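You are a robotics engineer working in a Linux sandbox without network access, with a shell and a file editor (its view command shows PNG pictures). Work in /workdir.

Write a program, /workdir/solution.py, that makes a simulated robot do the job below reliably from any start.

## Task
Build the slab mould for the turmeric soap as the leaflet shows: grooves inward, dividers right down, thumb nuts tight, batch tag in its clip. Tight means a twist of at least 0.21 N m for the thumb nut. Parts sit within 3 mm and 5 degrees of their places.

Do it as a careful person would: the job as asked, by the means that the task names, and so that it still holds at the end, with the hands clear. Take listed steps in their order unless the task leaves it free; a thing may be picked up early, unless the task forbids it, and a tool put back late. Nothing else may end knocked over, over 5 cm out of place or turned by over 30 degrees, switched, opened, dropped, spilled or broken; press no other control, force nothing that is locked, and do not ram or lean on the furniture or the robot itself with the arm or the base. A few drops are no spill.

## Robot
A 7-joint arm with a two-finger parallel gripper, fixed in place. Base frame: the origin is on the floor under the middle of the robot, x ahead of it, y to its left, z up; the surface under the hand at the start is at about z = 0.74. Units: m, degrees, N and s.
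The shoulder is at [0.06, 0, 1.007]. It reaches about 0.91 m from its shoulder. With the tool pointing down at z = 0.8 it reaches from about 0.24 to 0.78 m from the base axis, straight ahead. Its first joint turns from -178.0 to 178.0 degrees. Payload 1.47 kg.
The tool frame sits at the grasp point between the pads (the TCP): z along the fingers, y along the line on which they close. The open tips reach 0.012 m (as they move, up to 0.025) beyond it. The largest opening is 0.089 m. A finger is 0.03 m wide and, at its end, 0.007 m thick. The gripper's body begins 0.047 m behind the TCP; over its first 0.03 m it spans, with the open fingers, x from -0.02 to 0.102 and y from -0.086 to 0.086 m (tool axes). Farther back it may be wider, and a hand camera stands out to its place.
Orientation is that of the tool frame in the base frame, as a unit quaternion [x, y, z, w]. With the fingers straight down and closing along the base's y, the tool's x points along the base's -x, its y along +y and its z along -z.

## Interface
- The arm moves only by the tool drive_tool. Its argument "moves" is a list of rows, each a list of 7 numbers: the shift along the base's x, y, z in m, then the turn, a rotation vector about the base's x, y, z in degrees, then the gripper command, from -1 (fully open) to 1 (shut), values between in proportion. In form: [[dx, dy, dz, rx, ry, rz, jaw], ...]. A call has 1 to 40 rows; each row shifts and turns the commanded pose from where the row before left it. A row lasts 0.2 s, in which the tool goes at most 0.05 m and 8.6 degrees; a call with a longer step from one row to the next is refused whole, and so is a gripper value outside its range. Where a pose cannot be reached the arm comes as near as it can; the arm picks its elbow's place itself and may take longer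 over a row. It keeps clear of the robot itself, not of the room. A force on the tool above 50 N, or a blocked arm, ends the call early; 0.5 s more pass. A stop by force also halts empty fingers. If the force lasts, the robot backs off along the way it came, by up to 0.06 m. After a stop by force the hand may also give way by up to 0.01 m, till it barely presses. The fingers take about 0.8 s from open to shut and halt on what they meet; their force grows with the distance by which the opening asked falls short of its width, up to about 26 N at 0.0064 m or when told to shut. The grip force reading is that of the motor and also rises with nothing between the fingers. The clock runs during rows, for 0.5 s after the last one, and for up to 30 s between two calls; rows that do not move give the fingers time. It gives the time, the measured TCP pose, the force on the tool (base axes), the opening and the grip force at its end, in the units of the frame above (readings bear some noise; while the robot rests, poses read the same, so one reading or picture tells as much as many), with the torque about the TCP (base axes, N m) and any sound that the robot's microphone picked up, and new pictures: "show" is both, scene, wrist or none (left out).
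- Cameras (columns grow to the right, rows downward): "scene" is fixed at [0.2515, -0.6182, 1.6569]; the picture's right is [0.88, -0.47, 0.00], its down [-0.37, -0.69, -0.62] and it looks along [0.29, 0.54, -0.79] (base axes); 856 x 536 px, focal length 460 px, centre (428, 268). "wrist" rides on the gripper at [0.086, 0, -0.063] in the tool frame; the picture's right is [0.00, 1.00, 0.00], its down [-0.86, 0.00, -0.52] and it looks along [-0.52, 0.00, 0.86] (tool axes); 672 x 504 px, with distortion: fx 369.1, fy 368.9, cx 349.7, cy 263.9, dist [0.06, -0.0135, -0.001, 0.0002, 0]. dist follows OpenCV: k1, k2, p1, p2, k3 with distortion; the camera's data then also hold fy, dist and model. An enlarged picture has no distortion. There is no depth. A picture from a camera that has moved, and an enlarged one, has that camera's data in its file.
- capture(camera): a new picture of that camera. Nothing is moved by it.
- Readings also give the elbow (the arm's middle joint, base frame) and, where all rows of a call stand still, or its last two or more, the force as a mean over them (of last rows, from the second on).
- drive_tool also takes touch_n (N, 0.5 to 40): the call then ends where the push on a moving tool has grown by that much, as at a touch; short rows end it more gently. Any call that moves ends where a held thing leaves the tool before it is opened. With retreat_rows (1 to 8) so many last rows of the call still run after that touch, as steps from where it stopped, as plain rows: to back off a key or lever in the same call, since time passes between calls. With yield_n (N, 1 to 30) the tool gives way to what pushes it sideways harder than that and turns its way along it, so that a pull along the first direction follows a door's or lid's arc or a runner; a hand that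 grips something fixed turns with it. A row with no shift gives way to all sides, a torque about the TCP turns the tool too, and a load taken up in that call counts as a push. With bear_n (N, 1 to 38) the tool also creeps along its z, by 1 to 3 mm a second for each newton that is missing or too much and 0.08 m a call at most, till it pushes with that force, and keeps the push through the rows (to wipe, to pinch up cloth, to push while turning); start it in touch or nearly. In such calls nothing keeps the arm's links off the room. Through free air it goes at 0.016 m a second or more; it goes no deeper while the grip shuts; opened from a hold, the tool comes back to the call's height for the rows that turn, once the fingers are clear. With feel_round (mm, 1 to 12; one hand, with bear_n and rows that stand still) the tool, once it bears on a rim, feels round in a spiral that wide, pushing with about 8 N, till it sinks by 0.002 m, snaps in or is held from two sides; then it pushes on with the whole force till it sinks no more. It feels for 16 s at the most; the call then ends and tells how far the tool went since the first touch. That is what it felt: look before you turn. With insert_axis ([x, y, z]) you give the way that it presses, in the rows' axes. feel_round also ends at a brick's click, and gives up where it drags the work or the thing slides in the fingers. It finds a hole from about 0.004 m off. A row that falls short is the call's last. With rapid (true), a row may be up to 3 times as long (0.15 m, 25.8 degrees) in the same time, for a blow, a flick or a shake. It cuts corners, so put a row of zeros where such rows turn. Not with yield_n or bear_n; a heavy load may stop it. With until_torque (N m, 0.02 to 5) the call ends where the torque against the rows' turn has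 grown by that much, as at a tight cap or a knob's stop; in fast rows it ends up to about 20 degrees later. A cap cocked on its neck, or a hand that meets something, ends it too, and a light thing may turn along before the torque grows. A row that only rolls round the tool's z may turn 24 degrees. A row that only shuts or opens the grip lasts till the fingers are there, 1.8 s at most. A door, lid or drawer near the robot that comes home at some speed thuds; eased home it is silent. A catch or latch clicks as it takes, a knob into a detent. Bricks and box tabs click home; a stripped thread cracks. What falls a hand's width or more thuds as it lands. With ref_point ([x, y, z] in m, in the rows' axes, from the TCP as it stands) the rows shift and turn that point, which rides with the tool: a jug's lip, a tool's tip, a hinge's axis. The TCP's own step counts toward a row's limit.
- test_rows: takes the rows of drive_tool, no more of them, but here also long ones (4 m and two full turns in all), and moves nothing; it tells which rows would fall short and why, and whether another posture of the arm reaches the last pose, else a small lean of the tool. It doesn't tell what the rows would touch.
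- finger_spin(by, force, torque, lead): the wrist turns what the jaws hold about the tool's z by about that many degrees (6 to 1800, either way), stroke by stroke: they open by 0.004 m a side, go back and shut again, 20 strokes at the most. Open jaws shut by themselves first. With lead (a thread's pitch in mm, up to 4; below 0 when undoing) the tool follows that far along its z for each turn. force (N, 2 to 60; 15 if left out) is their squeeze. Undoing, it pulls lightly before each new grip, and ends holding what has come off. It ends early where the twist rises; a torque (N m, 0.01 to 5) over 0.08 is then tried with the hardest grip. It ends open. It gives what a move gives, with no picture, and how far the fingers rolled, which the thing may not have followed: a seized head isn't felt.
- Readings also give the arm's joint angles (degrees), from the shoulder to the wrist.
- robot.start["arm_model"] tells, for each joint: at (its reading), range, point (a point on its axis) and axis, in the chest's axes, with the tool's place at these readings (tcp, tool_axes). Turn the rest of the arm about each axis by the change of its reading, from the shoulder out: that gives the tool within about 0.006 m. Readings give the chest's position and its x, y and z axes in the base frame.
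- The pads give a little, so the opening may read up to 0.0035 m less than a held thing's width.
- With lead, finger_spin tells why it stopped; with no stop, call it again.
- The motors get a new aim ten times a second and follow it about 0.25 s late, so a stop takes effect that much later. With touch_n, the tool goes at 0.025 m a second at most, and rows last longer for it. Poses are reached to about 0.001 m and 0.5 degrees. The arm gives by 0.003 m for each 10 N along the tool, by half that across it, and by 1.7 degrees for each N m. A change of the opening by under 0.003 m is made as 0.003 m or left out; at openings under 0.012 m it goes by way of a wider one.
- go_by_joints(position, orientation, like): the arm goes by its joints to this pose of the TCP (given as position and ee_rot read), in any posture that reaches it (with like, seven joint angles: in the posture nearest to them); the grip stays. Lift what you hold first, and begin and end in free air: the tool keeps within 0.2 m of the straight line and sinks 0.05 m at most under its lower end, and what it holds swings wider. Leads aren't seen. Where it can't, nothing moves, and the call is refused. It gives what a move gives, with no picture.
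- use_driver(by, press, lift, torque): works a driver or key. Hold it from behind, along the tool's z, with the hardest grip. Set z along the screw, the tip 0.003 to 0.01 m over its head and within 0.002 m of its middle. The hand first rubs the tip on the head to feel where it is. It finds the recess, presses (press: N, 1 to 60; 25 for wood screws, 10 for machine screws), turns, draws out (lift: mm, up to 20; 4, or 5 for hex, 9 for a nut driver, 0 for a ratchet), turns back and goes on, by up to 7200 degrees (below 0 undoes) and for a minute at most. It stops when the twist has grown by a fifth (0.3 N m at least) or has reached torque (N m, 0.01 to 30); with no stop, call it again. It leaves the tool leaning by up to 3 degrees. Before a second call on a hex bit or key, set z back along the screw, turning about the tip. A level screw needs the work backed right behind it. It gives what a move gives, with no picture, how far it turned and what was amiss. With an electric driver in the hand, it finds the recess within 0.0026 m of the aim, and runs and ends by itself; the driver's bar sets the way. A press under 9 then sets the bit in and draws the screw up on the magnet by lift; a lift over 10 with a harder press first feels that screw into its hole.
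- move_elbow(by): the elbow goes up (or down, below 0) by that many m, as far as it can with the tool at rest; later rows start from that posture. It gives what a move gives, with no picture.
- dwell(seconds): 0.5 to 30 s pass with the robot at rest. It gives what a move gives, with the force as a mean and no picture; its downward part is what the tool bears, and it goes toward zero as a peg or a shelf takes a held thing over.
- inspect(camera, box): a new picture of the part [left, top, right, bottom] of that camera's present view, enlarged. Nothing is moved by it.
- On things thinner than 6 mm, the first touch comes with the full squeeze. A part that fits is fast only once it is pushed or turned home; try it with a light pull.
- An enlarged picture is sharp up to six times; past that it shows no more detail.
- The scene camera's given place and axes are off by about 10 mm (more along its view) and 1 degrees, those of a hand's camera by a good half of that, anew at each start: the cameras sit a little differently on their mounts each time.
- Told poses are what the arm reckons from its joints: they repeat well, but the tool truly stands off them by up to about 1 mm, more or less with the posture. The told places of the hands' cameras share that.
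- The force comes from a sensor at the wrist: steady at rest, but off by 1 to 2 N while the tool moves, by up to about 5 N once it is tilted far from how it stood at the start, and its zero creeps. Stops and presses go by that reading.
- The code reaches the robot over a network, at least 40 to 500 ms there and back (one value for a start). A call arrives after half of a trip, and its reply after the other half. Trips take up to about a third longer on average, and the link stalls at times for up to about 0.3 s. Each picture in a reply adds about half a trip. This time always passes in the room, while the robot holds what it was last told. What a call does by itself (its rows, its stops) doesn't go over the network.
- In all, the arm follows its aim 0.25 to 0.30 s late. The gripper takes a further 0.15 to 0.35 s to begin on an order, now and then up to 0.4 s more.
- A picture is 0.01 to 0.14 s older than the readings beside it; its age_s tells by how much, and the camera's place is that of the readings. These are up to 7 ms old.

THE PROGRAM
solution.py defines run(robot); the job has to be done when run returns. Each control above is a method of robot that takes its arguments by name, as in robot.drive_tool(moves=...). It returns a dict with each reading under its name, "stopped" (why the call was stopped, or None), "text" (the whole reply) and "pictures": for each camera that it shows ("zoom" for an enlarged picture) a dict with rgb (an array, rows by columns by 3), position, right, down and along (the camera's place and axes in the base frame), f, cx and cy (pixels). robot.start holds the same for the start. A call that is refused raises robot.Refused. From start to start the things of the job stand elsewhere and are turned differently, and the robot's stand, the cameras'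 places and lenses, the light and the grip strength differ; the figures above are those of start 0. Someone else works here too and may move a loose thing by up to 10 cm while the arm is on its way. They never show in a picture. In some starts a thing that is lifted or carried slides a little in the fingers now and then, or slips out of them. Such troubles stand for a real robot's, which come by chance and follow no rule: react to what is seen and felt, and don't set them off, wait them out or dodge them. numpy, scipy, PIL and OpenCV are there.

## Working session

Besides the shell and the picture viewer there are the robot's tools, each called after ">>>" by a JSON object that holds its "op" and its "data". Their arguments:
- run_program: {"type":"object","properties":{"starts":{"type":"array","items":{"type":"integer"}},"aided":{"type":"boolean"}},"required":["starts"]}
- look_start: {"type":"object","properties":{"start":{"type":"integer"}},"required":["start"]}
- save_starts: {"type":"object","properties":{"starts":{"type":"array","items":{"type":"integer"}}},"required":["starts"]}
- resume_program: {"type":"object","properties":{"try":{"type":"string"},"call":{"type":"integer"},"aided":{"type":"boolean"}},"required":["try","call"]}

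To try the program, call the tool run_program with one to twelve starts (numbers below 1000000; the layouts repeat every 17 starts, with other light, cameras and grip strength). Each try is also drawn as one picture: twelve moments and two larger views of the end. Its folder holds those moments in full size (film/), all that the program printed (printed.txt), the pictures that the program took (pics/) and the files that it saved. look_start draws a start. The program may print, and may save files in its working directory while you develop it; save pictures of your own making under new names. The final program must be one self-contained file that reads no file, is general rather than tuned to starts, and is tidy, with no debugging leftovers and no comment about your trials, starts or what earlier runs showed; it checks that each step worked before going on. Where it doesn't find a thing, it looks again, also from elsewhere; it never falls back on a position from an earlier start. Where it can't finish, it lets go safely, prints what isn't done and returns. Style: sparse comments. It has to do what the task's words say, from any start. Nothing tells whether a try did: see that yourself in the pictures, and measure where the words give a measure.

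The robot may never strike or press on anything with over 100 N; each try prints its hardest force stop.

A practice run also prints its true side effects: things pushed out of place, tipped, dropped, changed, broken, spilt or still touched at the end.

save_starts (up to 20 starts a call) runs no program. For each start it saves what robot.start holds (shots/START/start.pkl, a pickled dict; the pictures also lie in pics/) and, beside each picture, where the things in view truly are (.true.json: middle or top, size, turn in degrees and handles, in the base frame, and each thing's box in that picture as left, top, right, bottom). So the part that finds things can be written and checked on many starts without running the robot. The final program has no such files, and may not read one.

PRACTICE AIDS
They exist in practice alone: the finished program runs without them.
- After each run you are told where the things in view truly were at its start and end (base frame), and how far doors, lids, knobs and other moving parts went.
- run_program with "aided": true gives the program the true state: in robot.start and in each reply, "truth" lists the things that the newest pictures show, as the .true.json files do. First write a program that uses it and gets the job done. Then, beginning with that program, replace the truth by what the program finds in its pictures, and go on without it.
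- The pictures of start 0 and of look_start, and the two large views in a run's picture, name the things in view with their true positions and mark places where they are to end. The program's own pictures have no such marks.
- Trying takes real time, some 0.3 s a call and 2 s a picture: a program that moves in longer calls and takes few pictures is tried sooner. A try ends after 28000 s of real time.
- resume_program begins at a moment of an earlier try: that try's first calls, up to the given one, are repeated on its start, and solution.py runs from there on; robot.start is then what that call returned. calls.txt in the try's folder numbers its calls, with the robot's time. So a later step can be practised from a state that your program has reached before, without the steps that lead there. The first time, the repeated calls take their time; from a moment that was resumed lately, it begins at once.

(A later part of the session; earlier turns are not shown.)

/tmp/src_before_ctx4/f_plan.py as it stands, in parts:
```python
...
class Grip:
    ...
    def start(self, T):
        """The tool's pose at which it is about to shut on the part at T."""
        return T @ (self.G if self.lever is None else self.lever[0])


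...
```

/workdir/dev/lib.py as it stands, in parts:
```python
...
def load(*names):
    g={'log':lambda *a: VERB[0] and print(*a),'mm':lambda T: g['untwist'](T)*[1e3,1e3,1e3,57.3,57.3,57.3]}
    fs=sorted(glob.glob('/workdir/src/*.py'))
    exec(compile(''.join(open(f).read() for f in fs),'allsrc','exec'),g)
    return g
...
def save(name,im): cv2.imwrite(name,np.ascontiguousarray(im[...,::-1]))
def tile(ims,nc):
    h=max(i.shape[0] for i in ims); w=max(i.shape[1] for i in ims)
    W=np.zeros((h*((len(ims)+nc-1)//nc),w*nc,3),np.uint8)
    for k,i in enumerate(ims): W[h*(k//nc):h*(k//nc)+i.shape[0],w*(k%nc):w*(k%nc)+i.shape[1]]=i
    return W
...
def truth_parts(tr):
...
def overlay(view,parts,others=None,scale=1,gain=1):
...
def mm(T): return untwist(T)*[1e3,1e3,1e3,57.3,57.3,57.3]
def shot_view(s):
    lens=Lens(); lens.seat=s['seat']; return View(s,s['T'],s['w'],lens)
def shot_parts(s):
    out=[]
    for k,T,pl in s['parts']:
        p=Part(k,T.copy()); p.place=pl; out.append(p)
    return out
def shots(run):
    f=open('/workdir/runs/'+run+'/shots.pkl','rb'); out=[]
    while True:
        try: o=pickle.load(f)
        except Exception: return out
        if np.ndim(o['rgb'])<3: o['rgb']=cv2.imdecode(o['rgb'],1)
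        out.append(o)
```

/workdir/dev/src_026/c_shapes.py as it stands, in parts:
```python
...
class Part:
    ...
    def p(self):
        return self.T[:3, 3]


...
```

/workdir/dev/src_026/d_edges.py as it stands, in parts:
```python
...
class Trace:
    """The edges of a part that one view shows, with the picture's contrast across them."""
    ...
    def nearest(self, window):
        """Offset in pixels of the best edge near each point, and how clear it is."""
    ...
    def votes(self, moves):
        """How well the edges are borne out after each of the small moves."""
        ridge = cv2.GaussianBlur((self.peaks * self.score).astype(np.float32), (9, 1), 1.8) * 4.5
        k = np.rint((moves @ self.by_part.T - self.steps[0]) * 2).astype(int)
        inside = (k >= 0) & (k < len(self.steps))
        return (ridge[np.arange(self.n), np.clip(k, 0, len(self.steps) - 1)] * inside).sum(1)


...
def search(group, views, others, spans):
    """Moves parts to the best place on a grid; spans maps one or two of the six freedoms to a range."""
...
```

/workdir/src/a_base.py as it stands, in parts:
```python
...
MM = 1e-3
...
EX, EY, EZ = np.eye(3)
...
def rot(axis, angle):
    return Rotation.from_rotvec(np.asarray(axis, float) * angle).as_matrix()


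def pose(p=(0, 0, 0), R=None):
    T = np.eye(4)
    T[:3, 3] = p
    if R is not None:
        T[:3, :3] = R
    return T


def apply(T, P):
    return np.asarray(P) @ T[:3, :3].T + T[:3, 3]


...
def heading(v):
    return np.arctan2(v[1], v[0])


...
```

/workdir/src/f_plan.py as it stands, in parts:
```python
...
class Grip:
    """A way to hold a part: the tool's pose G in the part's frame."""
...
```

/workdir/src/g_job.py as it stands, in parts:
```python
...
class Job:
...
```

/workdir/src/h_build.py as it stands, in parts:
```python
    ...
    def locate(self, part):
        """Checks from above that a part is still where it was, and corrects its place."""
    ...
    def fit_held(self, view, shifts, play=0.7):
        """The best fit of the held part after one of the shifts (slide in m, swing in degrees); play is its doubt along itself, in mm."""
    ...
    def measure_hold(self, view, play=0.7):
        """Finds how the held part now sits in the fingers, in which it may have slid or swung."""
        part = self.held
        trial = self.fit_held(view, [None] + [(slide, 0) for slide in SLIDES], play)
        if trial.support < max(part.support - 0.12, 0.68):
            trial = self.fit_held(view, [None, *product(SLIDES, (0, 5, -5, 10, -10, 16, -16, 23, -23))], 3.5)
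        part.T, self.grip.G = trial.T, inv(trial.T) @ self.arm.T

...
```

```bash
cd /workdir; cat dev/seg.sh dev/show.py dev/st.py dev/sum.py; cat dev/prelude.py dev/run_drop.py; ls runs | tail -30
```

```text
#!/bin/bash
# seg.sh RUN n [m]: compact log of the n-th..m-th '#' sections
awk -v a=$2 -v b=${3:-$2} '/^#/{n++} n>=a&&n<=b' /workdir/runs/$1/log.txt | grep -v -E "stop: stopped in row|register|guess|fallen|lower \[|^   mould" | sed -E 's/^ +//; s/ +/ /g; s/\[ /[/g; s/in hand \[[^]]*\]/hand/; s/\[([0-9]+) [a-z_]+ [0-9]+s\]/<\1>/; s/-0\. /0 /g; s/0\. /0 /g; s/-?0\. ?\]/0]/g' | awk '{printf "%s%s",(/^#|^Trace|^File|Error|SURP|BACK/?"\n":" |"),$0}' | sed -E "s,( \|<[0-9]+>)+( \|<[0-9]+>),\2,g"; echo
from lib import *
run=sys.argv[1]; S=shots(run)
if len(sys.argv)==2: print([(i,s['name']) for i,s in enumerate(S)]); sys.exit()
ims=[]
for a in sys.argv[2:]:
    s=S[int(a.rstrip('o'))]; lens=Lens(); lens.seat=s.get('seat',np.eye(4)); v=View(s,s['T'],s['w'],lens); im=s['rgb'].copy()
    if a.endswith('o'): im=overlay(v,[Part(k,T) for k,T,_ in s['parts']])
    cv2.putText(im,a+' '+s['name'],(5,15),0,.5,(255,0,255)); ims.append(im)
save('/tmp/m.png',tile(ims,2 if len(ims)<5 else 3))
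"""offline job from a saved state"""
from lib import *
class R: start=pickle.load(open('/workdir/shots/0/start.pkl','rb'))
def state(run,call=None):
    fs=sorted(glob.glob('/workdir/runs/%s/s[0-9]*.pkl'%run),key=lambda f:int(f.split('/s')[-1][:-4]))
    f=fs[-1] if call is None else '/workdir/runs/%s/s%d.pkl'%(run,call)
    s=pickle.load(open(f,'rb')); job=Job(R); vars(job.lens).update(s['lens']); vars(job.arm).update(s['arm'])
    def P(k,T,pl,sup,ex,boxes):
        p=Part(k,T,None if boxes is None else blocks(boxes)); p.place,p.support,p.examined=pl,sup,ex; return p
    job.mould,job.loose,job.room=([P(*x) for x in s[k]] for k in ('mould','loose','room'))
    job.base,job.site=job.mould[0],s['site']; job.file=f
    return job
def describe(job,odd=False):
    for p in job.loose:
        T=inv(job.site)@p.T
        if not odd or p.T[2,2]<0.999: print('  %-14s'%p.kind,T[:3,3]*1e3,'yaw %.0f'%np.degrees(heading(T[:3,0])),'zrow',p.T[2,:3],'sup %.2f'%p.support,'r %.2f'%norm(p.p[:2]))
if __name__=='__main__':
    for a in sys.argv[1:]:
        r,*c=a.split(':'); job=state(r,int(c[0]) if c else None); print(job.file,'site',job.site[:3,3],'%.0f'%np.degrees(heading(job.site[:3,0])),'mould',len(job.mould)-2); describe(job)
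"""one line per run: outcome, troubles, true end errors"""
from lib import *
import re, os
def true_errors(tr):
    ps=truth_parts(tr); b=[p for p in ps if p.kind=='base']
    if not b: return 'no base'
    b=b[0]; out=[]
    if b.T[:2,1]@b.T[:2,3]<0: b.T=b.T@HALF_TURN
    worst=0; bad=[]
    for kind in PLACES:
        for pl in PLACES[kind]:
            c=[inv(b.T@pl)@p.T for p in ps if p.kind==kind]
            if not c or kind=='thumb nut': continue
            T=min(c,key=lambda T:norm(T[:3,3])); e=norm(T[:3,3])*1e3
            if e>2.5: bad.append('%s %s'%(kind,np.round(T[:3,3]*1e3)))
            else: worst=max(worst,e)
    return 'worst %.1f'%worst+(' BAD %d %s'%(len(bad),bad[:2]) if bad else '')
for d in sorted(sum((glob.glob('runs/'+a+'*') for a in sys.argv[1:]),[]),key=lambda d:(d[:8],int(d.split('start')[1]))):
    if not os.path.exists(d+'/log.txt'): print(d,'no log'); continue
    L=open(d+'/log.txt').read(); ls=L.strip().split('\n')
    ev=[]; cur=''
    for l in ls:
        if l.startswith('# '):
            w=l.split(); cur=w[1][0]+w[2][0]
            if w[1] in('rearrange','adopted'): ev.append(w[1][:5]+':'+w[2][0]+w[3][0])
        for key,tag in (('BACK OUT','back'),('CANNOT','cannot'),('NOT IN PLACE','notin'),('travel short','short'),('DROPPED','DROP'),('refused','refused'),('recheck','recheck'),('felt','felt')):
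            if key in l: ev.append(cur+':'+tag)
        if l.startswith('SURPRISE') and 'slipped' not in l: ev.append('['+l[9:]+']')
    ev2=[]
    for e in ev:
        if ev2 and ev2[-1][0]==e: ev2[-1][1]+=1
        else: ev2.append([e,1])
    sup=[float(x) for x in re.findall(r'  check (\S+)',L)]
    err=''
    if os.path.exists(d+'/shots.pkl'):
        S=shots(d[5:])
        if S and S[-1]['truth']: err=true_errors(S[-1]['truth'])
    s=int(d.split('start')[1])
    print(d[5:],'L%d'%(s%17),ls[-1][:70],'|',err,'| minchk %.2f |'%min(sup+[1]),' '.join(e+('x%d'%n if n>1 else '') for e,n in ev2)[:420])


import pickle, traceback, time, sys
np.set_printoptions(precision=1, suppress=True, linewidth=170)
LOG = open('log.txt', 'w'); TRACE = open('trace.txt', 'w'); SHOTS = open('shots.pkl', 'wb'); COUNT = [0]; LIMIT = 2600
def log(*a): print(*a, file=LOG, flush=True); print(*a, file=TRACE, flush=True)
def mm(T): return untwist(T) * [1e3, 1e3, 1e3, 57.3, 57.3, 57.3]
class Spy:
    def __init__(self, robot): self.r = robot; self.start = robot.start; self.Refused = robot.Refused; self.n = 0
    def __getattr__(self, name):
        def call(**k):
            r = getattr(self.r, name)(**k); self.n += 1
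            if name not in ('inspect', 'capture'):
                f = sys._getframe(1); names = []
                while f and len(names) < 4: names.append(f.f_code.co_name); f = f.f_back
                z = Rotation.from_quat(r['ee_rot']).as_matrix()
                print('@%d %.0fs' % (self.n, r['time_s']), '<'.join(n for n in names if n not in ('drive', 'move')), np.array(r['position']) * 1e3, 'tilt', z[:2, 2] * 57.3, 'yaw %.1f' % (heading(z[:, 1]) * 57.3),
                      'F', np.array(r.get('mean force', r['wrist_force'])), 'M', np.array(r['ft_torque']) * 100, 'w %.1f' % (r['gripper_width'] * 1e3), (r['stopped'] or '')[:60], r.get('sound') or '', file=TRACE, flush=True)
            return r
        return call
def keep(job, reply):
    f = sys._getframe(2); name = f.f_code.co_name
    if name == 'peer': name = f.f_back.f_code.co_name
    z = reply['pictures']['zoom']
    pickle.dump(dict(z, rgb=cv2.imencode('.jpg', np.asarray(z['rgb'], np.uint8), [cv2.IMWRITE_JPEG_QUALITY, 96, cv2.IMWRITE_JPEG_SAMPLING_FACTOR, cv2.IMWRITE_JPEG_SAMPLING_FACTOR_444])[1], name=name, T=job.arm.T, w=job.arm.opening, truth=reply.get('truth'), seat=job.lens.seat, cast=job.lens.cast,
                     j=job.arm.reply['joint angles'], t=job.arm.reply['time_s'], held=job.held and (job.held.kind, job.grip.G),
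                     parts=[(p.kind, p.T.copy(), p.place) for p in job.parts]), SHOTS); SHOTS.flush()
    log('   [%d %s %.0fs]' % (COUNT[0], name, job.arm.reply['time_s'])); COUNT[0] += 1
    if job.arm.reply['time_s'] > LIMIT: raise RuntimeError('dev time limit')
def usage():
    import resource
    u = resource.getrusage(resource.RUSAGE_SELF); return 'cpu %.0fs mem %dMB' % (u.ru_utime + u.ru_stime, u.ru_maxrss // 1024)
def save_state(job, name='state'):
    P = lambda p: (p.kind, p.T, p.place, p.support, p.examined, None if p.kind in SHAPES else p.shape.boxes)
    a = job.arm
    pickle.dump(dict(lens=vars(job.lens), site=job.site, mould=[P(p) for p in job.mould], loose=[P(p) for p in job.loose], room=[P(p) for p in job.room],
                     arm={k: v for k, v in vars(a).items() if k not in ('robot', 'reply')}), open(name + '.pkl', 'wb'))
    log('STATE', name, 'call', job.robot.n)
def load_state(robot, path):
    s = pickle.load(open(path, 'rb')); job = Job.__new__(Job); job.robot = Spy(robot); job.lens = Lens(); vars(job.lens).update(s['lens'])
    job.arm = Arm.__new__(Arm); vars(job.arm).update(s['arm']); job.arm.robot = job.robot; job.arm.reply = robot.start
    if apart(job.arm.aim, job.arm.T) > 0.004: job.arm.aim = job.arm.T
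    def P(k, T, pl, sup, ex, boxes):
        p = Part(k, T, None if boxes is None else blocks(boxes)); p.place, p.support, p.examined = pl, sup, ex; return p
    job.mould, job.loose, job.room = ([P(*x) for x in s[k]] for k in ('mould', 'loose', 'room'))
    job.base, job.site = job.mould[0], s['site']; job.held = job.grip = job.taken_at = job.lost_at = None; job.failed = []
    return job
def spy_on(job, name, p, tag=''):
    """a zoomed scene picture round p, and the truth of the named thing nearest to p"""
    c = SCENE[0] = SCENE[0] or job.robot.capture(camera='scene')['pictures']['scene']
    d = np.array([c['right'], c['down'], c['along']]) @ (np.array(p) - c['position']); u, v = d[:2] / d[2] * c['f'] + [c['cx'], c['cy']]
    r = job.robot.inspect(camera='scene', box=[int(u - 80), int(v - 55), int(u + 80), int(v + 55)])
    t = [t for t in r.get('truth') or [] if name in t['name']]
    t = t and min(t, key=lambda t: norm(np.array(t['centre']) - p))
    log('   TRUTH', tag, t and (np.array(t['centre']) * 1e3, t['yaw'], t.get('tilt', 0)), 'F', np.array(job.arm.reply['wrist_force']), 'w %.1f' % (job.arm.opening * 1e3))
SCENE = [None]
def force_drops(job, which, rng):
    """dev only: opens the fingers part way into the carries whose numbers are listed"""
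    travel, pick, n = job.travel, job.pick, [0, False]
    def my_pick(part, grip, lift=0.03):
        pick(part, grip, lift)
        key = (part.kind, len(job.free_places(part.kind)))
        n[1] = lift > 0 and key in which and part.T[2, 2] > 0.9
        if n[1]: which.remove(key)
    def my_travel(T):
        if job.held and n[1]:
            n[1] = False; arm = job.arm
            start, end = job.raised(arm.aim), job.raised(T)
            poses = [arm.aim]
            for goal in [start] + [job.raised(P) for P in arm.line(start, end, 0.034, 7 * DEG)]: poses += arm.line(poses[-1], goal, 0.045, 8.4 * DEG)
            k = int(rng.integers(3, 8)); arm.drive(poses[1:k + 1]); arm.grip(job.grip.width + 0.01); arm.grip(0); log('# forced drop', job.held.kind, k); job.check_hold()
        travel(T)
    job.travel, job.pick = my_travel, my_pick
def run(robot):
    job = Job(Spy(robot)); rng = np.random.default_rng(int(abs(robot.start['position'][0]) * 1e4 + robot.start['pictures']['wrist']['rgb'].sum()))
    global LIMIT; LIMIT = 3300
    force_drops(job, [(k, int(rng.integers(1, len(PLACES[k]) + 1))) for k in PLACES], rng)
    add = job.add
    def my_add(kind):
        save_state(job, 's%d' % job.robot.n); add(kind)
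    job.add = my_add
    job.spin = lambda by, torque, spin=job.spin: spin(200, torque) or True
    job.misfit = lambda part, views, misfit=job.misfit: None if part.kind == 'thumb nut' else misfit(part, views)
    try:
        job.build(); job.overview(); log('DONE %.0fs' % job.arm.reply['time_s'], usage())
    except Exception:
        log(traceback.format_exc().strip())
023_start102
023_start116
024_start104
024_start2
025_start104
026_start122
026_start125
026_start127
026_start129
026_start134
026_start135
027_start139
027_start142
027_start144
027_start146
027_start151
028_start144
029_start134
030_start11
030_start4
031_start11
031_start4
032_start122
032_start125
032_start127
032_start129
032_start134
032_start135
032_start155
032_start160
```

```bash
cd /workdir; grep -n "^#\|BACK\|SURPRISE\|DROPPED" runs/032_start134/log.txt | head -60
```

```text
24:# long wall [-452.5   -5.    13.1] [  0.4  -0.1 100. ] cost 1.84 G [19.8 -0.  17.9] z [-46.9   0.  -88.3] 94s
51:# long wall [-402.7   -2.4   13.1] [  0.3  -0.4 100. ] cost 0.90 G [16.4 -0.  16. ] z [-17.4   0.  -98.5] 180s
57:# forced drop long wall 5
58:   DROPPED [539.4 471.3 906.5]
59:SURPRISE the part slipped out
79:# rearrange long wall [(array([-247.4,   -8.7,    9.1]), array([  -0.3, -100. ,    0.8]))]
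93:# long wall [ 0.8 20.9 33.2] [-24.6 -96.9   1. ] cost 1.92 G [ 0.   0.  31.8] z [   0.   -0. -100.] 327s
118:# short wall [394.5  97.3  12.2] [ -0.5   0.6 100. ] cost 0.00 G [ 0.   0.  13.8] z [   0.   -0. -100.] 378s
143:# short wall [440.8  98.1  11.9] [ -0.5  -0.2 100. ] cost 0.00 G [ 0.   0.  13.8] z [   0.   -0. -100.] 425s
149:# forced drop short wall 4
150:   DROPPED [ 590.6 -241.5  904.8]
151:SURPRISE the part slipped out
171:# short wall [425.2  97.5   9.4] [  0.1 100.   -0.2] cost 2.95 G [-5.1 -0.  38.8] z [ 25.9   0.  -96.6] 516s
196:# long divider [-323.1    1.9   12.8] [ -0.1 -13.8  99. ] cost 0.38 G [-15.    0.   13.8] z [   0.   -0. -100.] 571s
221:# long divider [-358.8   -0.    12.7] [ -0.2   0.1 100. ] cost 0.38 G [-15.    0.   13.8] z [   0.   -0. -100.] 618s
227:# forced drop long divider 6
228:   DROPPED [530.2 397.3 903.4]
229:SURPRISE the part slipped out
251:# rearrange long divider [(array([-221. ,   22.3,    1.9]), array([ -0.2, 100. ,  -0.8]))]
265:# long divider [-43.6   0.9  51.5] [ -0.1 100.   -0. ] cost 1.18 G [ 0.   0.  27.8] z [   0.   -0. -100.] 763s
290:# cross divider [227.9  94.1  13.3] [ -0.2  -0.2 100. ] cost 0.52 G [-1.4  0.  16. ] z [ 17.4  -0.  -98.5] 811s
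306:   BACK OUT
320:   BACK OUT
367:   BACK OUT
378:   BACK OUT
424:   BACK OUT
430:SURPRISE the cross divider does not go in
445:# cross divider [227.8  97.1  13.4] [ -0.2  -0.2 100. ] cost 0.52 G [-1.4  0.  16. ] z [ 17.4  -0.  -98.5] 1136s
471:# cross divider [268.8  94.9  13.2] [ -0.1  -0.1 100. ] cost 0.52 G [-1.4  0.  16. ] z [ 17.4  -0.  -98.5] 1192s
497:# cross divider [309.8  95.6  13.1] [ -0.1   0.  100. ] cost 0.00 G [ 0.   0.  13.8] z [   0.   -0. -100.] 1238s
503:# forced drop cross divider 6
504:   DROPPED [574.  -31.9 903. ]
505:SURPRISE the part slipped out
525:# cross divider [350.7  96.4  12.7] [ -0.    0.3 100. ] cost 0.00 G [ 0.   0.  13.8] z [   0.   -0. -100.] 1324s
541:   BACK OUT
566:# rearrange cross divider [(array([184.8,  56.9, -13.8]), array([ 0. , 98.6, 16.8]))]
568:SURPRISE there is no way to take the cross divider
587:# rearrange cross divider [(array([185. ,  56.8, -13.7]), array([ 0. , 98.5, 17.4]))]
589:SURPRISE there is no way to take the cross divider
608:# rearrange cross divider [(array([185. ,  56.8, -14. ]), array([ 0.3, 98.5, 17.2]))]
610:SURPRISE there is no way to take the cross divider
629:# rearrange cross divider [(array([185. ,  56.9, -13.9]), array([ 0.2, 98.6, 16.8]))]
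631:SURPRISE there is no way to take the cross divider
650:# rearrange cross divider [(array([184.9,  56.8, -13.8]), array([ 0.2, 98.4, 17.7]))]
652:SURPRISE there is no way to take the cross divider
671:# rearrange cross divider [(array([184.9,  56.9, -13.7]), array([ 0. , 98.5, 17.3]))]
673:SURPRISE there is no way to take the cross divider
692:# rearrange cross divider [(array([185.1,  56.7, -13.5]), array([ 0.1, 98.4, 17.9]))]
694:SURPRISE there is no way to take the cross divider
```

```bash
cd /workdir; sed -n 288,345p runs/032_start134/log.txt; echo ......; sed -n 420,462p runs/032_start134/log.txt
```

```text
   check 0.94 597 [ 1.5 -0.3  0.1  0.1  0.  -0. ]
STATE s456 call 456
# cross divider [227.9  94.1  13.3] [ -0.2  -0.2 100. ] cost 0.52 G [-1.4  0.  16. ] z [ 17.4  -0.  -98.5] 811s
   [109 locate 817s]
   locate 0.88 94 [-6.7 -0.6  0.   0.   0.   0.1]
   gripped 4.1 short 0.0
   [110 pick 825s]
   in hand [87.3] 0.87 [ 4.6  0.1  0.1  0.   0.  -0.1]
   [111 hover 833s]
   in hand [80.  76.2 75.4 50.7 55.7] 0.80 [ 0.1 -0.2  0.1  0.   0.   0. ]
   mould 0.89 1072 [-0.1 -0.1 -0.1 -0.   0.   0.1]
   lower [ 0.8  0.5 -0.1  0.1  0.   0. ]
   lower [0.  0.1 0.1 0.1 0.  0. ]
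   lower [ 1.2  0.6  3.4 -0.2 -0.8 -0. ]
   load 5.3 0.34
   load 5.3 0.31
   load 5.1 0.34
   load 4.8 0.33
   BACK OUT
   [112 hover 862s]
   in hand [60.1 79.4 46.7 43.1 47.6] 0.85 [2.8 0.1 5.  0.  3.  0.1]
   mould 0.84 1074 [-0.   0.   0.2 -0.   0.   0. ]
   [113 hover 867s]
   in hand [83.  80.1 77.4 46.6 49.9] 0.83 [-0.6  0.   0.   0.   0.   0. ]
   mould 0.89 1008 [ 0.2  0.1 -0.2 -0.   0.  -0. ]
   lower [-0.2 -0.3 -0.1 -0.3 -0.  -0.2]
   lower [ 0.2 -0.3 -0.6 -0.2 -0.   0.2]
   lower [ 1.   0.2  2.   0.1 -0.7  0.2]
   load 2.9 0.22
   load 4.7 0.33
   load 4.7 0.28
   load 4.5 0.28
   BACK OUT
   [114 hover 896s]
   in hand [67.6 68.8 70.9 48.1 56.9] 0.78 [1.3 0.1 1.1 0.  2.6 0.2]
   mould 0.88 1015 [ 0.1  0.1 -0.1 -0.   0.   0. ]
   lower [ 0.1 -0.5  0.8 -0.2  0.1 -0.2]
   lower [-0.2  0.1 -0.  -0.2  0.1 -0.2]
   lower [-0.   0.1  0.2 -0.2  0.1 -0.2]
   load 0.1 0.08
   [115 height_left 902s]
   in hand [81.7 76.7 76.3 50.  57.1] 0.82 [0.2 0.  0.  0.  0.  0.1]
   left 44.2
      stop: stopped in row 3: the force on the tool changed by as much as was asked; the commanded pos
      stop: stopped in row 6: the force on the tool changed by as much as was asked; the commanded pos
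   peck 0.6 0.05 [ 0.2  0.2 37.8]
      stop: stopped in row 4: the force on the tool changed by as much as was asked; the commanded pos
   peck 1.3 0.07 [ 0.1  0.6 38.2]
      stop: stopped in row 6: the force on the tool changed by as much as was asked; the commanded pos
   peck 0.1 -0.01 [-0.2 -0.5 37.4]
   [116 interlock 917s]
   in hand [75.2 77.8 42.7 47.1 39.5] 0.84 [-0.5  0.1  2.3  0.   1.9  0.1]
      stop: stopped in row 5: the force on the tool changed by as much as was asked; the commanded pos
   peck 0.3 0.02 [ 0.8  0.7 40.7]
      stop: stopped in row 6: the force on the tool changed by as much as was asked; the commanded pos
   peck 1.5 0.15 [-1.2 -0.2 39.8]
      stop: stopped in row 4: the force on the tool changed by as much as was asked; the commanded pos
   peck 1.4 0.10 [ 1.5 -0.5 40.4]
......
      stop: stopped in row 5: the force on the tool changed by as much as was asked; the commanded pos
   peck 0.3 -0.03 [-1.1 -0.4 44.1]
      stop: stopped in row 4: the force on the tool changed by as much as was asked; the commanded pos
   peck -0.2 -0.03 [ 2.3 -0.1 44.6]
   BACK OUT
      stop: stopped in row 9: the force on the tool changed by as much as was asked; the commanded pos
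   [125 study 1083s]
   [126 study 1089s]
   [127 study 1092s]
   examined 0.93 [ 9.9  0.5 -0.8  0.3  0.  -0.7] [ -0.2   0.4 100. ]
SURPRISE the cross divider does not go in
   [128 overview 1098s]
   mould 0.90 1664 [ 0.1  0.2 -0.1 -0.  -0.  -0. ]
   [129 survey 1101s]
   [130 survey 1106s]
   [131 survey 1109s]
   [132 survey 1112s]
   [133 survey 1115s]
   [134 survey 1122s]
   refused
   [135 survey 1126s]
   [136 survey 1132s]
   [137 survey 1136s]
survey tn93 cb92 cd92 cd92 tn92 tn92 tn91 cd91 cd91 bt90 cb92 10 seat [ 4.8  1.7 -6.7 -0.5 -0.8 -0.6] cpu 120s mem 193MB
STATE s679 call 679
# cross divider [227.8  97.1  13.4] [ -0.2  -0.2 100. ] cost 0.52 G [-1.4  0.  16. ] z [ 17.4  -0.  -98.5] 1136s
   [138 locate 1146s]
   locate 0.92 91 [ 0.2 -0.8 -0.  -0.  -0.  -0.1]
   gripped 4.1 short 0.0
   [139 pick 1155s]
   in hand [94.5] 0.94 [-0.1 -0.3  0.6  0.   0.  -0. ]
   [140 hover 1164s]
   in hand [90.1 84.6 77.6 70.  51.6] 0.90 [-0.   0.2  0.  -0.   0.  -0.1]
   mould 0.88 1096 [ 0.  -0.4  0.2 -0.  -0.   0. ]
   lower [-0.1  0.4 -0.5  0.   0.1  0. ]
   lower [ 0.1  0.3 -0.1 -0.2 -0.2  0.1]
   lower [ 0.1 -0.1 -0.3  0.1  0.  -0.3]
   load 0.1 0.02
   [141 height_left 1170s]
   in hand [85.5 78.9 70.3 48.2 52.2] 0.86 [-0.3 -0.2  0.1  0.  -0.  -0. ]
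   left 43.7
   peck -0.4 0.02 [-0.1 -0.  19. ]
      stop: stopped in row 7: the force on the tool changed by as much as was asked; the commanded pos
```

```bash
cd /workdir; grep -n "^#\|BACK\|SURPRISE\|DROPPED" runs/032_start155/log.txt | grep -A12 -m1 "cross div" | cut -c1-150; cat dev/lib.py
```

```text
311:# cross divider [227.4  36.7  13.1] [  0.1  -0.2 100. ] cost 0.00 G [ 0.   0.  13.8] z [   0.   -0. -100.] 942s
327:   BACK OUT
373:   BACK OUT
419:   BACK OUT
465:   BACK OUT
511:   BACK OUT
517:SURPRISE the cross divider does not go in
531:# cross divider [227.7  43.1  13.2] [  0.1   0.  100. ] cost 0.00 G [ 0.   0.  13.8] z [   0.   -0. -100.] 1392s
557:# cross divider [266.2  35.7  13.1] [  0.1 -13.9  99. ] cost 0.00 G [ 0.   0.  13.8] z [   0.   -0. -100.] 1449s
563:# forced drop cross divider 5
564:   DROPPED [ 584.7 -169.8  903.7]
565:SURPRISE the part slipped out
584:# rearrange cross divider [(array([182.7,  20. ,  -4.2]), array([ -0. , -96.4,  26.4]))]
import sys, pickle, glob
sys.path.insert(0,'/workdir')
import numpy as np, cv2
VERB=[0]
def load(*names):
    g={'log':lambda *a: VERB[0] and print(*a),'mm':lambda T: g['untwist'](T)*[1e3,1e3,1e3,57.3,57.3,57.3]}
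    fs=sorted(glob.glob('/workdir/src/*.py'))
    exec(compile(''.join(open(f).read() for f in fs),'allsrc','exec'),g)
    return g
globals().update(load())
np.set_printoptions(precision=2,suppress=True,linewidth=170)
def save(name,im): cv2.imwrite(name,np.ascontiguousarray(im[...,::-1]))
def tile(ims,nc):
    h=max(i.shape[0] for i in ims); w=max(i.shape[1] for i in ims)
    W=np.zeros((h*((len(ims)+nc-1)//nc),w*nc,3),np.uint8)
    for k,i in enumerate(ims): W[h*(k//nc):h*(k//nc)+i.shape[0],w*(k%nc):w*(k%nc)+i.shape[1]]=i
    return W
KIND={'long mould wall':'long wall','short mould wall':'short wall','mould base':'base'}
def truth_parts(tr):
    out=[]
    for t in tr:
        k=KIND.get(t['name'],t['name'])
        if k not in SHAPES: continue
        c=np.array(t['centre'],float); yaw=t['yaw']*DEG
        if k=='base': c[2]=0.76
        if k=='clamp bar': yaw+=np.pi/2
        p=Part(k,pose(c,rot(EZ,yaw))); p.tilt=t.get('tilt',0); p.true=p.T.copy(); out.append(p)
    return out
def load_run(path):
    S=pickle.load(open(path+'/shots.pkl','rb')); lens=Lens()
    V={s['name']:View(s,s['T'],s['w'],lens) for s in S}
    parts=[]
    for s in S:
        for p in truth_parts(s['truth'] or []):
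            if not any(q.kind==p.kind and np.linalg.norm(q.p-p.p)<0.005 for q in parts): parts.append(p)
    return V,parts,lens
def overlay(view,parts,others=None,scale=1,gain=1):
    im=cv2.resize(np.clip(view.rgb*gain,0,255).astype(np.uint8),None,fx=scale,fy=scale,interpolation=cv2.INTER_CUBIC)
    for p in parts:
        t=Trace(p,view,parts if others is None else others,3)
        if not t.n: continue
        o,c=t.nearest(1.0)
        for uv,oo,cc in zip(t.uv,o,c):
            q=(uv+.5)*scale-.5
            cv2.circle(im,(int(round(q[0])),int(round(q[1]))),1 if scale>1 else 0,(0,255,0) if cc>.3 and abs(oo)<1 else (255,0,0),-1)
    return im
def mm(T): return untwist(T)*[1e3,1e3,1e3,57.3,57.3,57.3]
def shot_view(s):
    lens=Lens(); lens.seat=s['seat']; return View(s,s['T'],s['w'],lens)
def shot_parts(s):
    out=[]
    for k,T,pl in s['parts']:
        p=Part(k,T.copy()); p.place=pl; out.append(p)
    return out
def shots(run):
    f=open('/workdir/runs/'+run+'/shots.pkl','rb'); out=[]
    while True:
        try: o=pickle.load(f)
        except Exception: return out
        if np.ndim(o['rgb'])<3: o['rgb']=cv2.imdecode(o['rgb'],1)
        out.append(o)
```

```bash
cd /workdir; sed -n 311,345p runs/032_start155/log.txt; cat > /tmp/a.py <<'E'
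import sys; sys.path.insert(0,'/workdir/dev')
from lib import *
S=shots('032_start134')
for i in (109,110,111,112,113,114,115,116,138,139,140):
    s=S[i]; tp=[p for p in truth_parts(s['truth'] or []) if p.kind=='cross divider']
    own=[T for k,T,_ in s['parts'] if k=='cross divider']
    if s['held']: own=[s['T']@inv(s['held'][1])]
    T=min(own,key=lambda T:norm(T[:3,3]-s['T'][:3,3]))
    t=min(tp,key=lambda p:norm(p.p-T[:3,3]))
    print(i,s['name'],'true-est',(inv(T)@t.T)[:3,3]*1e3, 'tilt',t.tilt)
s=S[109]; v=shot_view(s); ps=shot_parts(s)
ims=[]
for i in (109,110,111,115):
    s=S[i]; v=shot_view(s); ps=shot_parts(s)
    if s['held']: ps.append(Part('cross divider',s['T']@inv(s['held'][1])))
    ims.append(overlay(v,ps))
save('/tmp/m.png',tile(ims,2))
E
python /tmp/a.py
```

```text
# cross divider [227.4  36.7  13.1] [  0.1  -0.2 100. ] cost 0.00 G [ 0.   0.  13.8] z [   0.   -0. -100.] 942s
   [121 locate 947s]
   locate 0.89 98 [ 5.7 -0.7 -0.   0.   0.   0. ]
   gripped 4.2 short 0.0
   [122 pick 956s]
   in hand [72.4] 0.72 [-0.4  0.3 -0.5  0.   0.  -0. ]
   [123 hover 965s]
   in hand [82.7 82.6 76.3 46.1 40.9] 0.83 [ 0.1 -0.1  0.1 -0.   0.1 -0.1]
   mould 0.90 1085 [-0.2 -0.5  0.4  0.  -0.  -0. ]
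   lower [ 0.2  0.2  0.4  0.   0.1 -0.1]
   lower [ 0.  -0.4  0.3  0.   0.1 -0.1]
   lower [ 0.9 -0.1  3.5  0.   0.3  0.1]
   load 6.8 -0.55
   load 6.7 -0.58
   load 5.9 -0.47
   load 6.4 -0.49
   BACK OUT
   [124 hover 995s]
   in hand [83.4 86.9 85.3 67.8 40.6] 0.93 [-0.1  0.   2.7 -0.  -0.  -0.1]
   mould 0.79 1090 [ 0.1  0.2 -0.2  0.  -0.   0. ]
   lower [-0.1  0.3 -0.7  0.   0.4  0.4]
   lower [ 0.3  0.5 -0.1  0.   0.4  0.4]
   lower [-0.5 -0.1  0.9  0.  -0.2 -0.1]
   load 0.5 -0.07
   [125 height_left 1002s]
   in hand [80.8 78.1 78.4 77.8 43.9] 0.81 [ 0.   0.3 -0.1  0.  -0.   0.1]
   left 45.0
      stop: stopped in row 3: the force on the tool changed by as much as was asked; the commanded pos
      stop: stopped in row 5: the force on the tool changed by as much as was asked; the commanded pos
   peck 1.3 -0.16 [ 0.1  0.7 42.1]
      stop: stopped in row 6: the force on the tool changed by as much as was asked; the commanded pos
   peck 0.3 -0.04 [-0.1  0.1 41.6]
      stop: stopped in row 5: the force on the tool changed by as much as was asked; the commanded pos
   peck 0.1 -0.02 [ 0.1 -0.  41.9]
   [126 interlock 1018s]
109 locate true-est [ 0.78  0.34 -0.04] tilt 0
110 pick true-est [ 7.5  -0.06 -0.05] tilt 0
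111 hover true-est [12.87  1.19  0.21] tilt 0
112 hover true-est [12.11  0.15  2.62] tilt 8
113 hover true-est [13.65  1.17 -2.75] tilt 6
114 hover true-est [12.38  0.33 -1.4 ] tilt 12
115 height_left true-est [13.34  0.57 -3.67] tilt 9
116 interlock true-est [13.78  0.29 -2.14] tilt 13
138 locate true-est [ 0.8   0.34 -0.11] tilt 0
139 pick true-est [ 0.61  0.88 -0.08] tilt 0
140 hover true-est [ 0.39  0.76 -0.94] tilt 0
```

View /tmp/m.png

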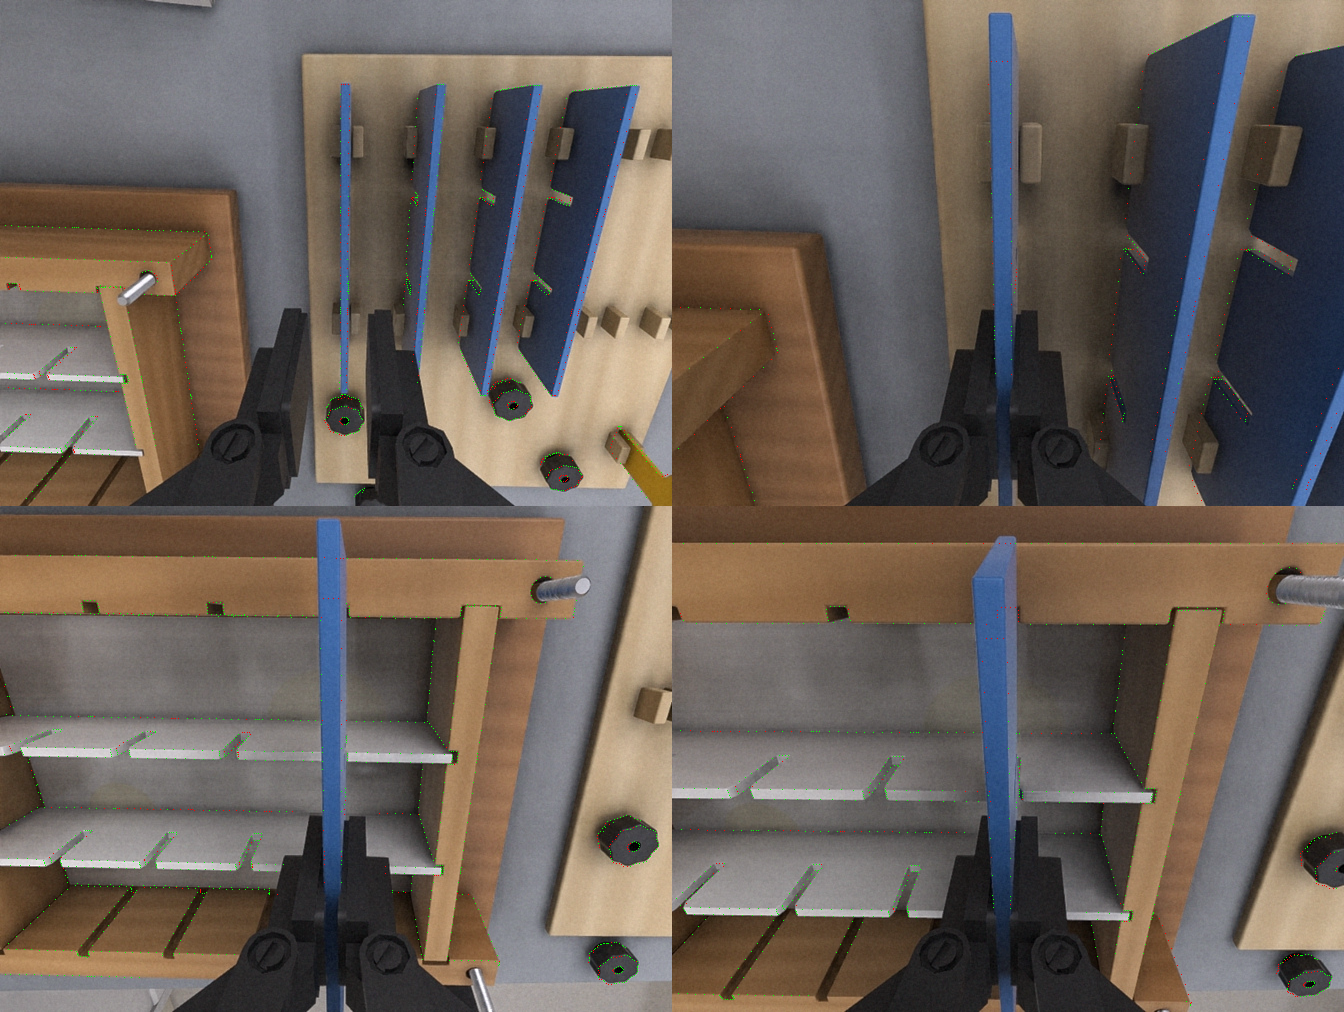

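```bash
cd /workdir; cat > /tmp/a.py <<'E'
import sys; sys.path.insert(0,'/workdir/dev')
from lib import *
for run,i in (('032_start134',109),('032_start155',121)):
    S=shots(run); s=S[i]; v=shot_view(s); ps=shot_parts(s)
    part=min([p for p in ps if p.kind=='cross divider'],key=lambda p:norm(p.p-s['T'][:3,3]))
    group=[Part("frame", pose(part.p, rot(EZ, heading(part.T[:3, 0])))), part]
    b=part.T
    search(group,[v],ps,{1:0.006,5:0.03}); print(mm(inv(b)@part.T))
    t=Trace(part,v,ps,30,group[0].T)
    k=np.abs(t.by_part[:,0])>150
    print(np.c_[t.local[k,0]*1e3,t.local[k,1],t.by_part[k,:2]/1e3,np.array(t.nearest(6))[:,k].T])
    for dy in (-1,-.5,0,.5,1):
        moves=np.zeros((25,6)); moves[:,0]=np.linspace(-.006,.006,25); moves[:,1]=dy*1e-3
        print(np.round(t.votes(moves)).astype(int))
E
python /tmp/a.py
```

```text
[ 0.  -0.5 -0.  -0.  -0.   0. ]
[[-82.3   -1.33  25.     0.     1.     0.    -1.37   0.    -0.6    0.97]
 [-82.3   -0.44  25.     0.     1.     0.    -1.37   0.    -0.51   0.98]
 [-82.3    0.44  25.     0.     1.     0.    -1.37   0.    -0.51   0.98]
 [-82.3    1.33  25.     0.     1.     0.    -1.37   0.    -0.59   0.97]
 [ 82.3   -1.33  25.     0.     1.     0.     2.58   0.     1.45   0.85]
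 [ 82.3   -0.44  25.     0.     1.     0.     2.58   0.     1.42   0.92]
 [ 82.3    0.44  25.     0.     1.     0.     2.58   0.     1.37   0.92]
 [ 82.3    1.33  25.     0.     1.     0.     2.58   0.     1.38   0.91]]
[23 23 24 24 24 23 23 23 23 22 23 23 26 30 26 23 23 23 23 23 23 23 23 23 23]
[50 51 51 51 52 51 51 51 51 51 51 51 55 58 55 51 51 51 51 51 51 51 51 51 51]
[68 68 69 69 68 68 68 68 68 67 68 68 67 72 68 65 65 65 65 65 65 64 64 64 64]
[42 42 43 43 42 42 42 42 42 41 41 42 45 49 45 42 42 42 42 42 42 41 41 41 41]
[15 15 16 16 16 15 14 14 14 13 13 14 17 21 17 14 14 14 14 14 14 13 13 13 13]
[ 0.  -0.5 -0.   0.   0.  -0. ]
[[-82.3   -1.33  25.     0.     1.     0.    -1.18   0.     0.83   0.99]
 [-82.3   -0.44  25.     0.     1.     0.    -1.18   0.     0.87   0.99]
 [-82.3    0.44  25.     0.     1.     0.    -1.18   0.     0.9    0.99]
 [-82.3    1.33  25.     0.     1.     0.    -1.18   0.     0.89   0.99]
 [ 82.3   -1.33  25.     0.     1.     0.     2.91  -0.     0.48   0.6 ]
 [ 82.3   -0.44  25.     0.     1.     0.     2.91  -0.     0.38   0.74]
 [ 82.3    0.44  25.     0.     1.     0.     2.91  -0.     0.38   0.77]
 [ 82.3    1.33  25.     0.     1.     0.     2.91  -0.     0.42   0.7 ]]
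[35 37 37 37 37 36 35 34 34 35 37 38 38 36 34 35 36 35 35 34 34 34 34 34 34]
[74 75 75 75 75 75 75 74 74 75 76 77 77 75 73 74 76 74 74 74 74 74 73 73 73]
[71 72 72 72 72 71 71 69 70 71 72 73 81 85 83 84 86 84 84 84 84 84 84 84 83]
[38 39 39 39 39 39 38 37 37 38 39 40 41 38 36 37 39 37 37 36 36 36 36 35 35]
[10 12 12 11 11 11 10  9  9 10 11 13 14 10  8  9 11  9 10  9  9  9  9  9  8]
```

```bash
cd /workdir; cp -r src dev/src_032; cat dev/ed.py; ls runs/*/shots.pkl | wc -l; du -sh runs; cat > dev/t22.py <<'E'
"""offline test of locate and the in-hand fits against the truth, from priors that are off"""
from lib import *
import collections
class A: pass
class R: start=pickle.load(open('/workdir/shots/0/start.pkl','rb'))
res=collections.defaultdict(list); rng=np.random.default_rng(1)
for run in sys.argv[1:]:
    S=shots(run)
    for i,s in enumerate(S):
        if s['name'] not in ('locate','pick','hover') or not s['truth']: continue
        v=shot_view(s); ps=shot_parts(s); job=Job(R); job.mould=[p for p in ps if p.place is not None or p.kind in('base','clip')]; job.loose=[p for p in ps if p not in job.mould]
        job.arm=A(); job.arm.T=s['T']; job.look=lambda: v
        if s['name']=='locate':
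            part=min(job.loose,key=lambda p:norm(p.p-apply(s['T'],0.03*EZ))+0*p.p[2]) 
            part=min(job.loose,key=lambda p:norm(np.cross(p.p-s['T'][:3,3],s['T'][:3,2])))
        else: part=Part(s['held'][0],s['T']@inv(s['held'][1]))
        tp=[p for p in truth_parts(s['truth']) if p.kind==part.kind]
        if not tp or part.kind=='thumb nut': continue
        t=min(tp,key=lambda p:norm(p.p-part.p))
        e0=(inv(part.T)@t.T)[:3,3]
        if norm(e0[1:])>0.003 or part.T[2,2]<0.99 or t.tilt>2 or abs(e0[0])>0.02: continue
        T0=part.T@pose([e0[0]*(abs(e0[0])>0.0025),0,0])
        for off in ((0,-3,3) if s['name']=='locate' else (0,-2,2) if s['name']=='pick' else (0,-6,6)):
            part.T=T0@pose([off*MM,0,0]); part.support=0.85
            try:
                if s['name']=='locate': job.locate(part); T=part.T; sup=0
                else:
                    job.held=part; job.grip=Grip(inv(part.T)@s['T'],0.004,0)
                    if s['name']=='pick': tr=job.fit_held(v,[None],2); T=tr.T; sup=tr.support
                    else: job.measure_hold(v,0.7 if off==0 else 3.7); T=part.T; sup=0
                e=(inv(T)@t.T)[:3,3]*1e3
            except Surprise: e=np.array([99,0,0.])
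            res[part.kind,s['name'],abs(off)].append((*e,run[4:],i))
for k in sorted(res):
    E=np.array([r[:3] for r in res[k]],float); a=np.abs(E)
    bad=[(r[3],r[4],round(r[0],1)) for r in res[k] if abs(r[0])>2.2]
    print('%-14s %-7s %d n=%3d'%(*k,len(E)),'x med %.1f p90 %.1f'%(np.median(a[:,0]),np.percentile(a[:,0],90)),'z p90 %.1f max %.1f'%(np.percentile(a[:,2],90),a[:,2].max()),'bad',len(bad),bad[:2])
E
cd dev; time python t22.py 032_start122 032_start125 032_start127 032_start129 032_start134 032_start135 032_start155 032_start160
```

```text
def sub(path, old, new):
    path = '/workdir/src/' + path
    s = open(path).read(); assert s.count(old) == 1, (path, old, s.count(old)); open(path, 'w').write(s.replace(old, new))
def span(path, start, end, new):
    path = '/workdir/src/' + path
    s = open(path).read(); i = s.index(start); j = s.index(end, i) if end else len(s); open(path, 'w').write(s[:i] + new + s[j:])
39
2.9G	runs
batch tag      hover   0 n=  1 x med 0.6 p90 0.6 z p90 0.0 max 0.0 bad 0 []
batch tag      hover   6 n=  2 x med 0.4 p90 0.4 z p90 0.6 max 0.6 bad 0 []
batch tag      locate  0 n=  3 x med 0.3 p90 0.3 z p90 0.7 max 0.8 bad 0 []
batch tag      locate  3 n=  6 x med 0.3 p90 0.3 z p90 0.8 max 0.8 bad 0 []
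batch tag      pick    0 n=  2 x med 0.3 p90 0.4 z p90 0.9 max 1.0 bad 0 []
batch tag      pick    2 n=  4 x med 0.2 p90 0.3 z p90 0.6 max 0.7 bad 0 []
clamp bar      hover   0 n= 29 x med 0.3 p90 0.7 z p90 0.6 max 0.9 bad 0 []
clamp bar      hover   6 n= 58 x med 6.1 p90 8.1 z p90 0.6 max 1.5 bad 49 [('start125', 249, np.float64(7.2)), ('start125', 271, np.float64(-8.5))]
clamp bar      locate  0 n= 17 x med 0.5 p90 0.9 z p90 0.8 max 0.8 bad 0 []
clamp bar      locate  3 n= 34 x med 0.4 p90 0.8 z p90 0.8 max 0.8 bad 0 []
clamp bar      pick    0 n= 14 x med 0.3 p90 0.8 z p90 0.7 max 0.8 bad 0 []
clamp bar      pick    2 n= 28 x med 0.5 p90 1.3 z p90 0.7 max 0.8 bad 1 [('start135', 262, np.float64(2.3))]
cross divider  hover   0 n= 32 x med 0.3 p90 0.9 z p90 1.0 max 2.5 bad 0 []
cross divider  hover   6 n= 64 x med 4.6 p90 8.6 z p90 1.2 max 3.8 bad 37 [('start122', 154, np.float64(-7.0)), ('start122', 202, np.float64(-6.6))]
cross divider  locate  0 n= 30 x med 0.4 p90 1.0 z p90 0.5 max 0.7 bad 2 [('start134', 165, np.float64(7.4)), ('start155', 121, np.float64(-4.5))]
cross divider  locate  3 n= 60 x med 2.1 p90 8.7 z p90 0.5 max 0.7 bad 30 [('start122', 152, np.float64(-2.4)), ('start122', 152, np.float64(2.2))]
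cross divider  pick    0 n= 24 x med 0.3 p90 0.8 z p90 0.7 max 1.1 bad 1 [('start134', 166, np.float64(-3.8))]
cross divider  pick    2 n= 48 x med 0.6 p90 2.5 z p90 0.8 max 1.1 bad 7 [('start129', 173, np.float64(2.6)), ('start134', 110, np.float64(6.3))]
long divider   hover   0 n= 16 x med 0.5 p90 1.4 z p90 1.5 max 2.3 bad 0 []
long divider   hover   6 n= 32 x med 0.5 p90 1.6 z p90 1.5 max 4.8 bad 1 [('start160', 142, np.float64(2.3))]
long divider   locate  0 n= 12 x med 0.2 p90 0.4 z p90 0.4 max 0.9 bad 0 []
long divider   locate  3 n= 24 x med 0.2 p90 0.4 z p90 0.4 max 0.9 bad 0 []
long divider   pick    0 n= 12 x med 0.2 p90 0.8 z p90 0.7 max 1.0 bad 0 []
long divider   pick    2 n= 24 x med 0.2 p90 0.7 z p90 0.7 max 1.0 bad 0 []
long wall      hover   0 n= 13 x med 0.3 p90 0.6 z p90 1.1 max 1.3 bad 0 []
long wall      hover   6 n= 26 x med 0.3 p90 0.6 z p90 1.0 max 1.5 bad 0 []
long wall      locate  0 n= 13 x med 0.3 p90 0.5 z p90 0.8 max 0.9 bad 0 []
long wall      locate  3 n= 26 x med 0.3 p90 0.6 z p90 0.8 max 0.9 bad 0 []
long wall      pick    0 n= 12 x med 0.2 p90 0.6 z p90 1.0 max 1.3 bad 0 []
long wall      pick    2 n= 24 x med 0.2 p90 0.6 z p90 1.0 max 1.3 bad 0 []
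short wall     hover   0 n= 12 x med 0.4 p90 0.7 z p90 0.9 max 1.1 bad 0 []
short wall     hover   6 n= 24 x med 0.4 p90 0.9 z p90 0.8 max 1.2 bad 1 [('start129', 103, np.float64(-3.3))]
short wall     locate  0 n= 23 x med 0.4 p90 0.8 z p90 1.0 max 1.4 bad 0 []
short wall     locate  3 n= 46 x med 0.4 p90 0.8 z p90 1.0 max 1.4 bad 0 []
short wall     pick    0 n= 20 x med 0.4 p90 0.8 z p90 0.7 max 1.0 bad 1 [('start134', 57, np.float64(2.5))]
short wall     pick    2 n= 40 x med 0.4 p90 0.8 z p90 0.8 max 1.1 bad 2 [('start134', 57, np.float64(2.4)), ('start134', 57, np.float64(2.5))]
real	1m40.236s
user	1m46.170s
sys	0m1.173s
```

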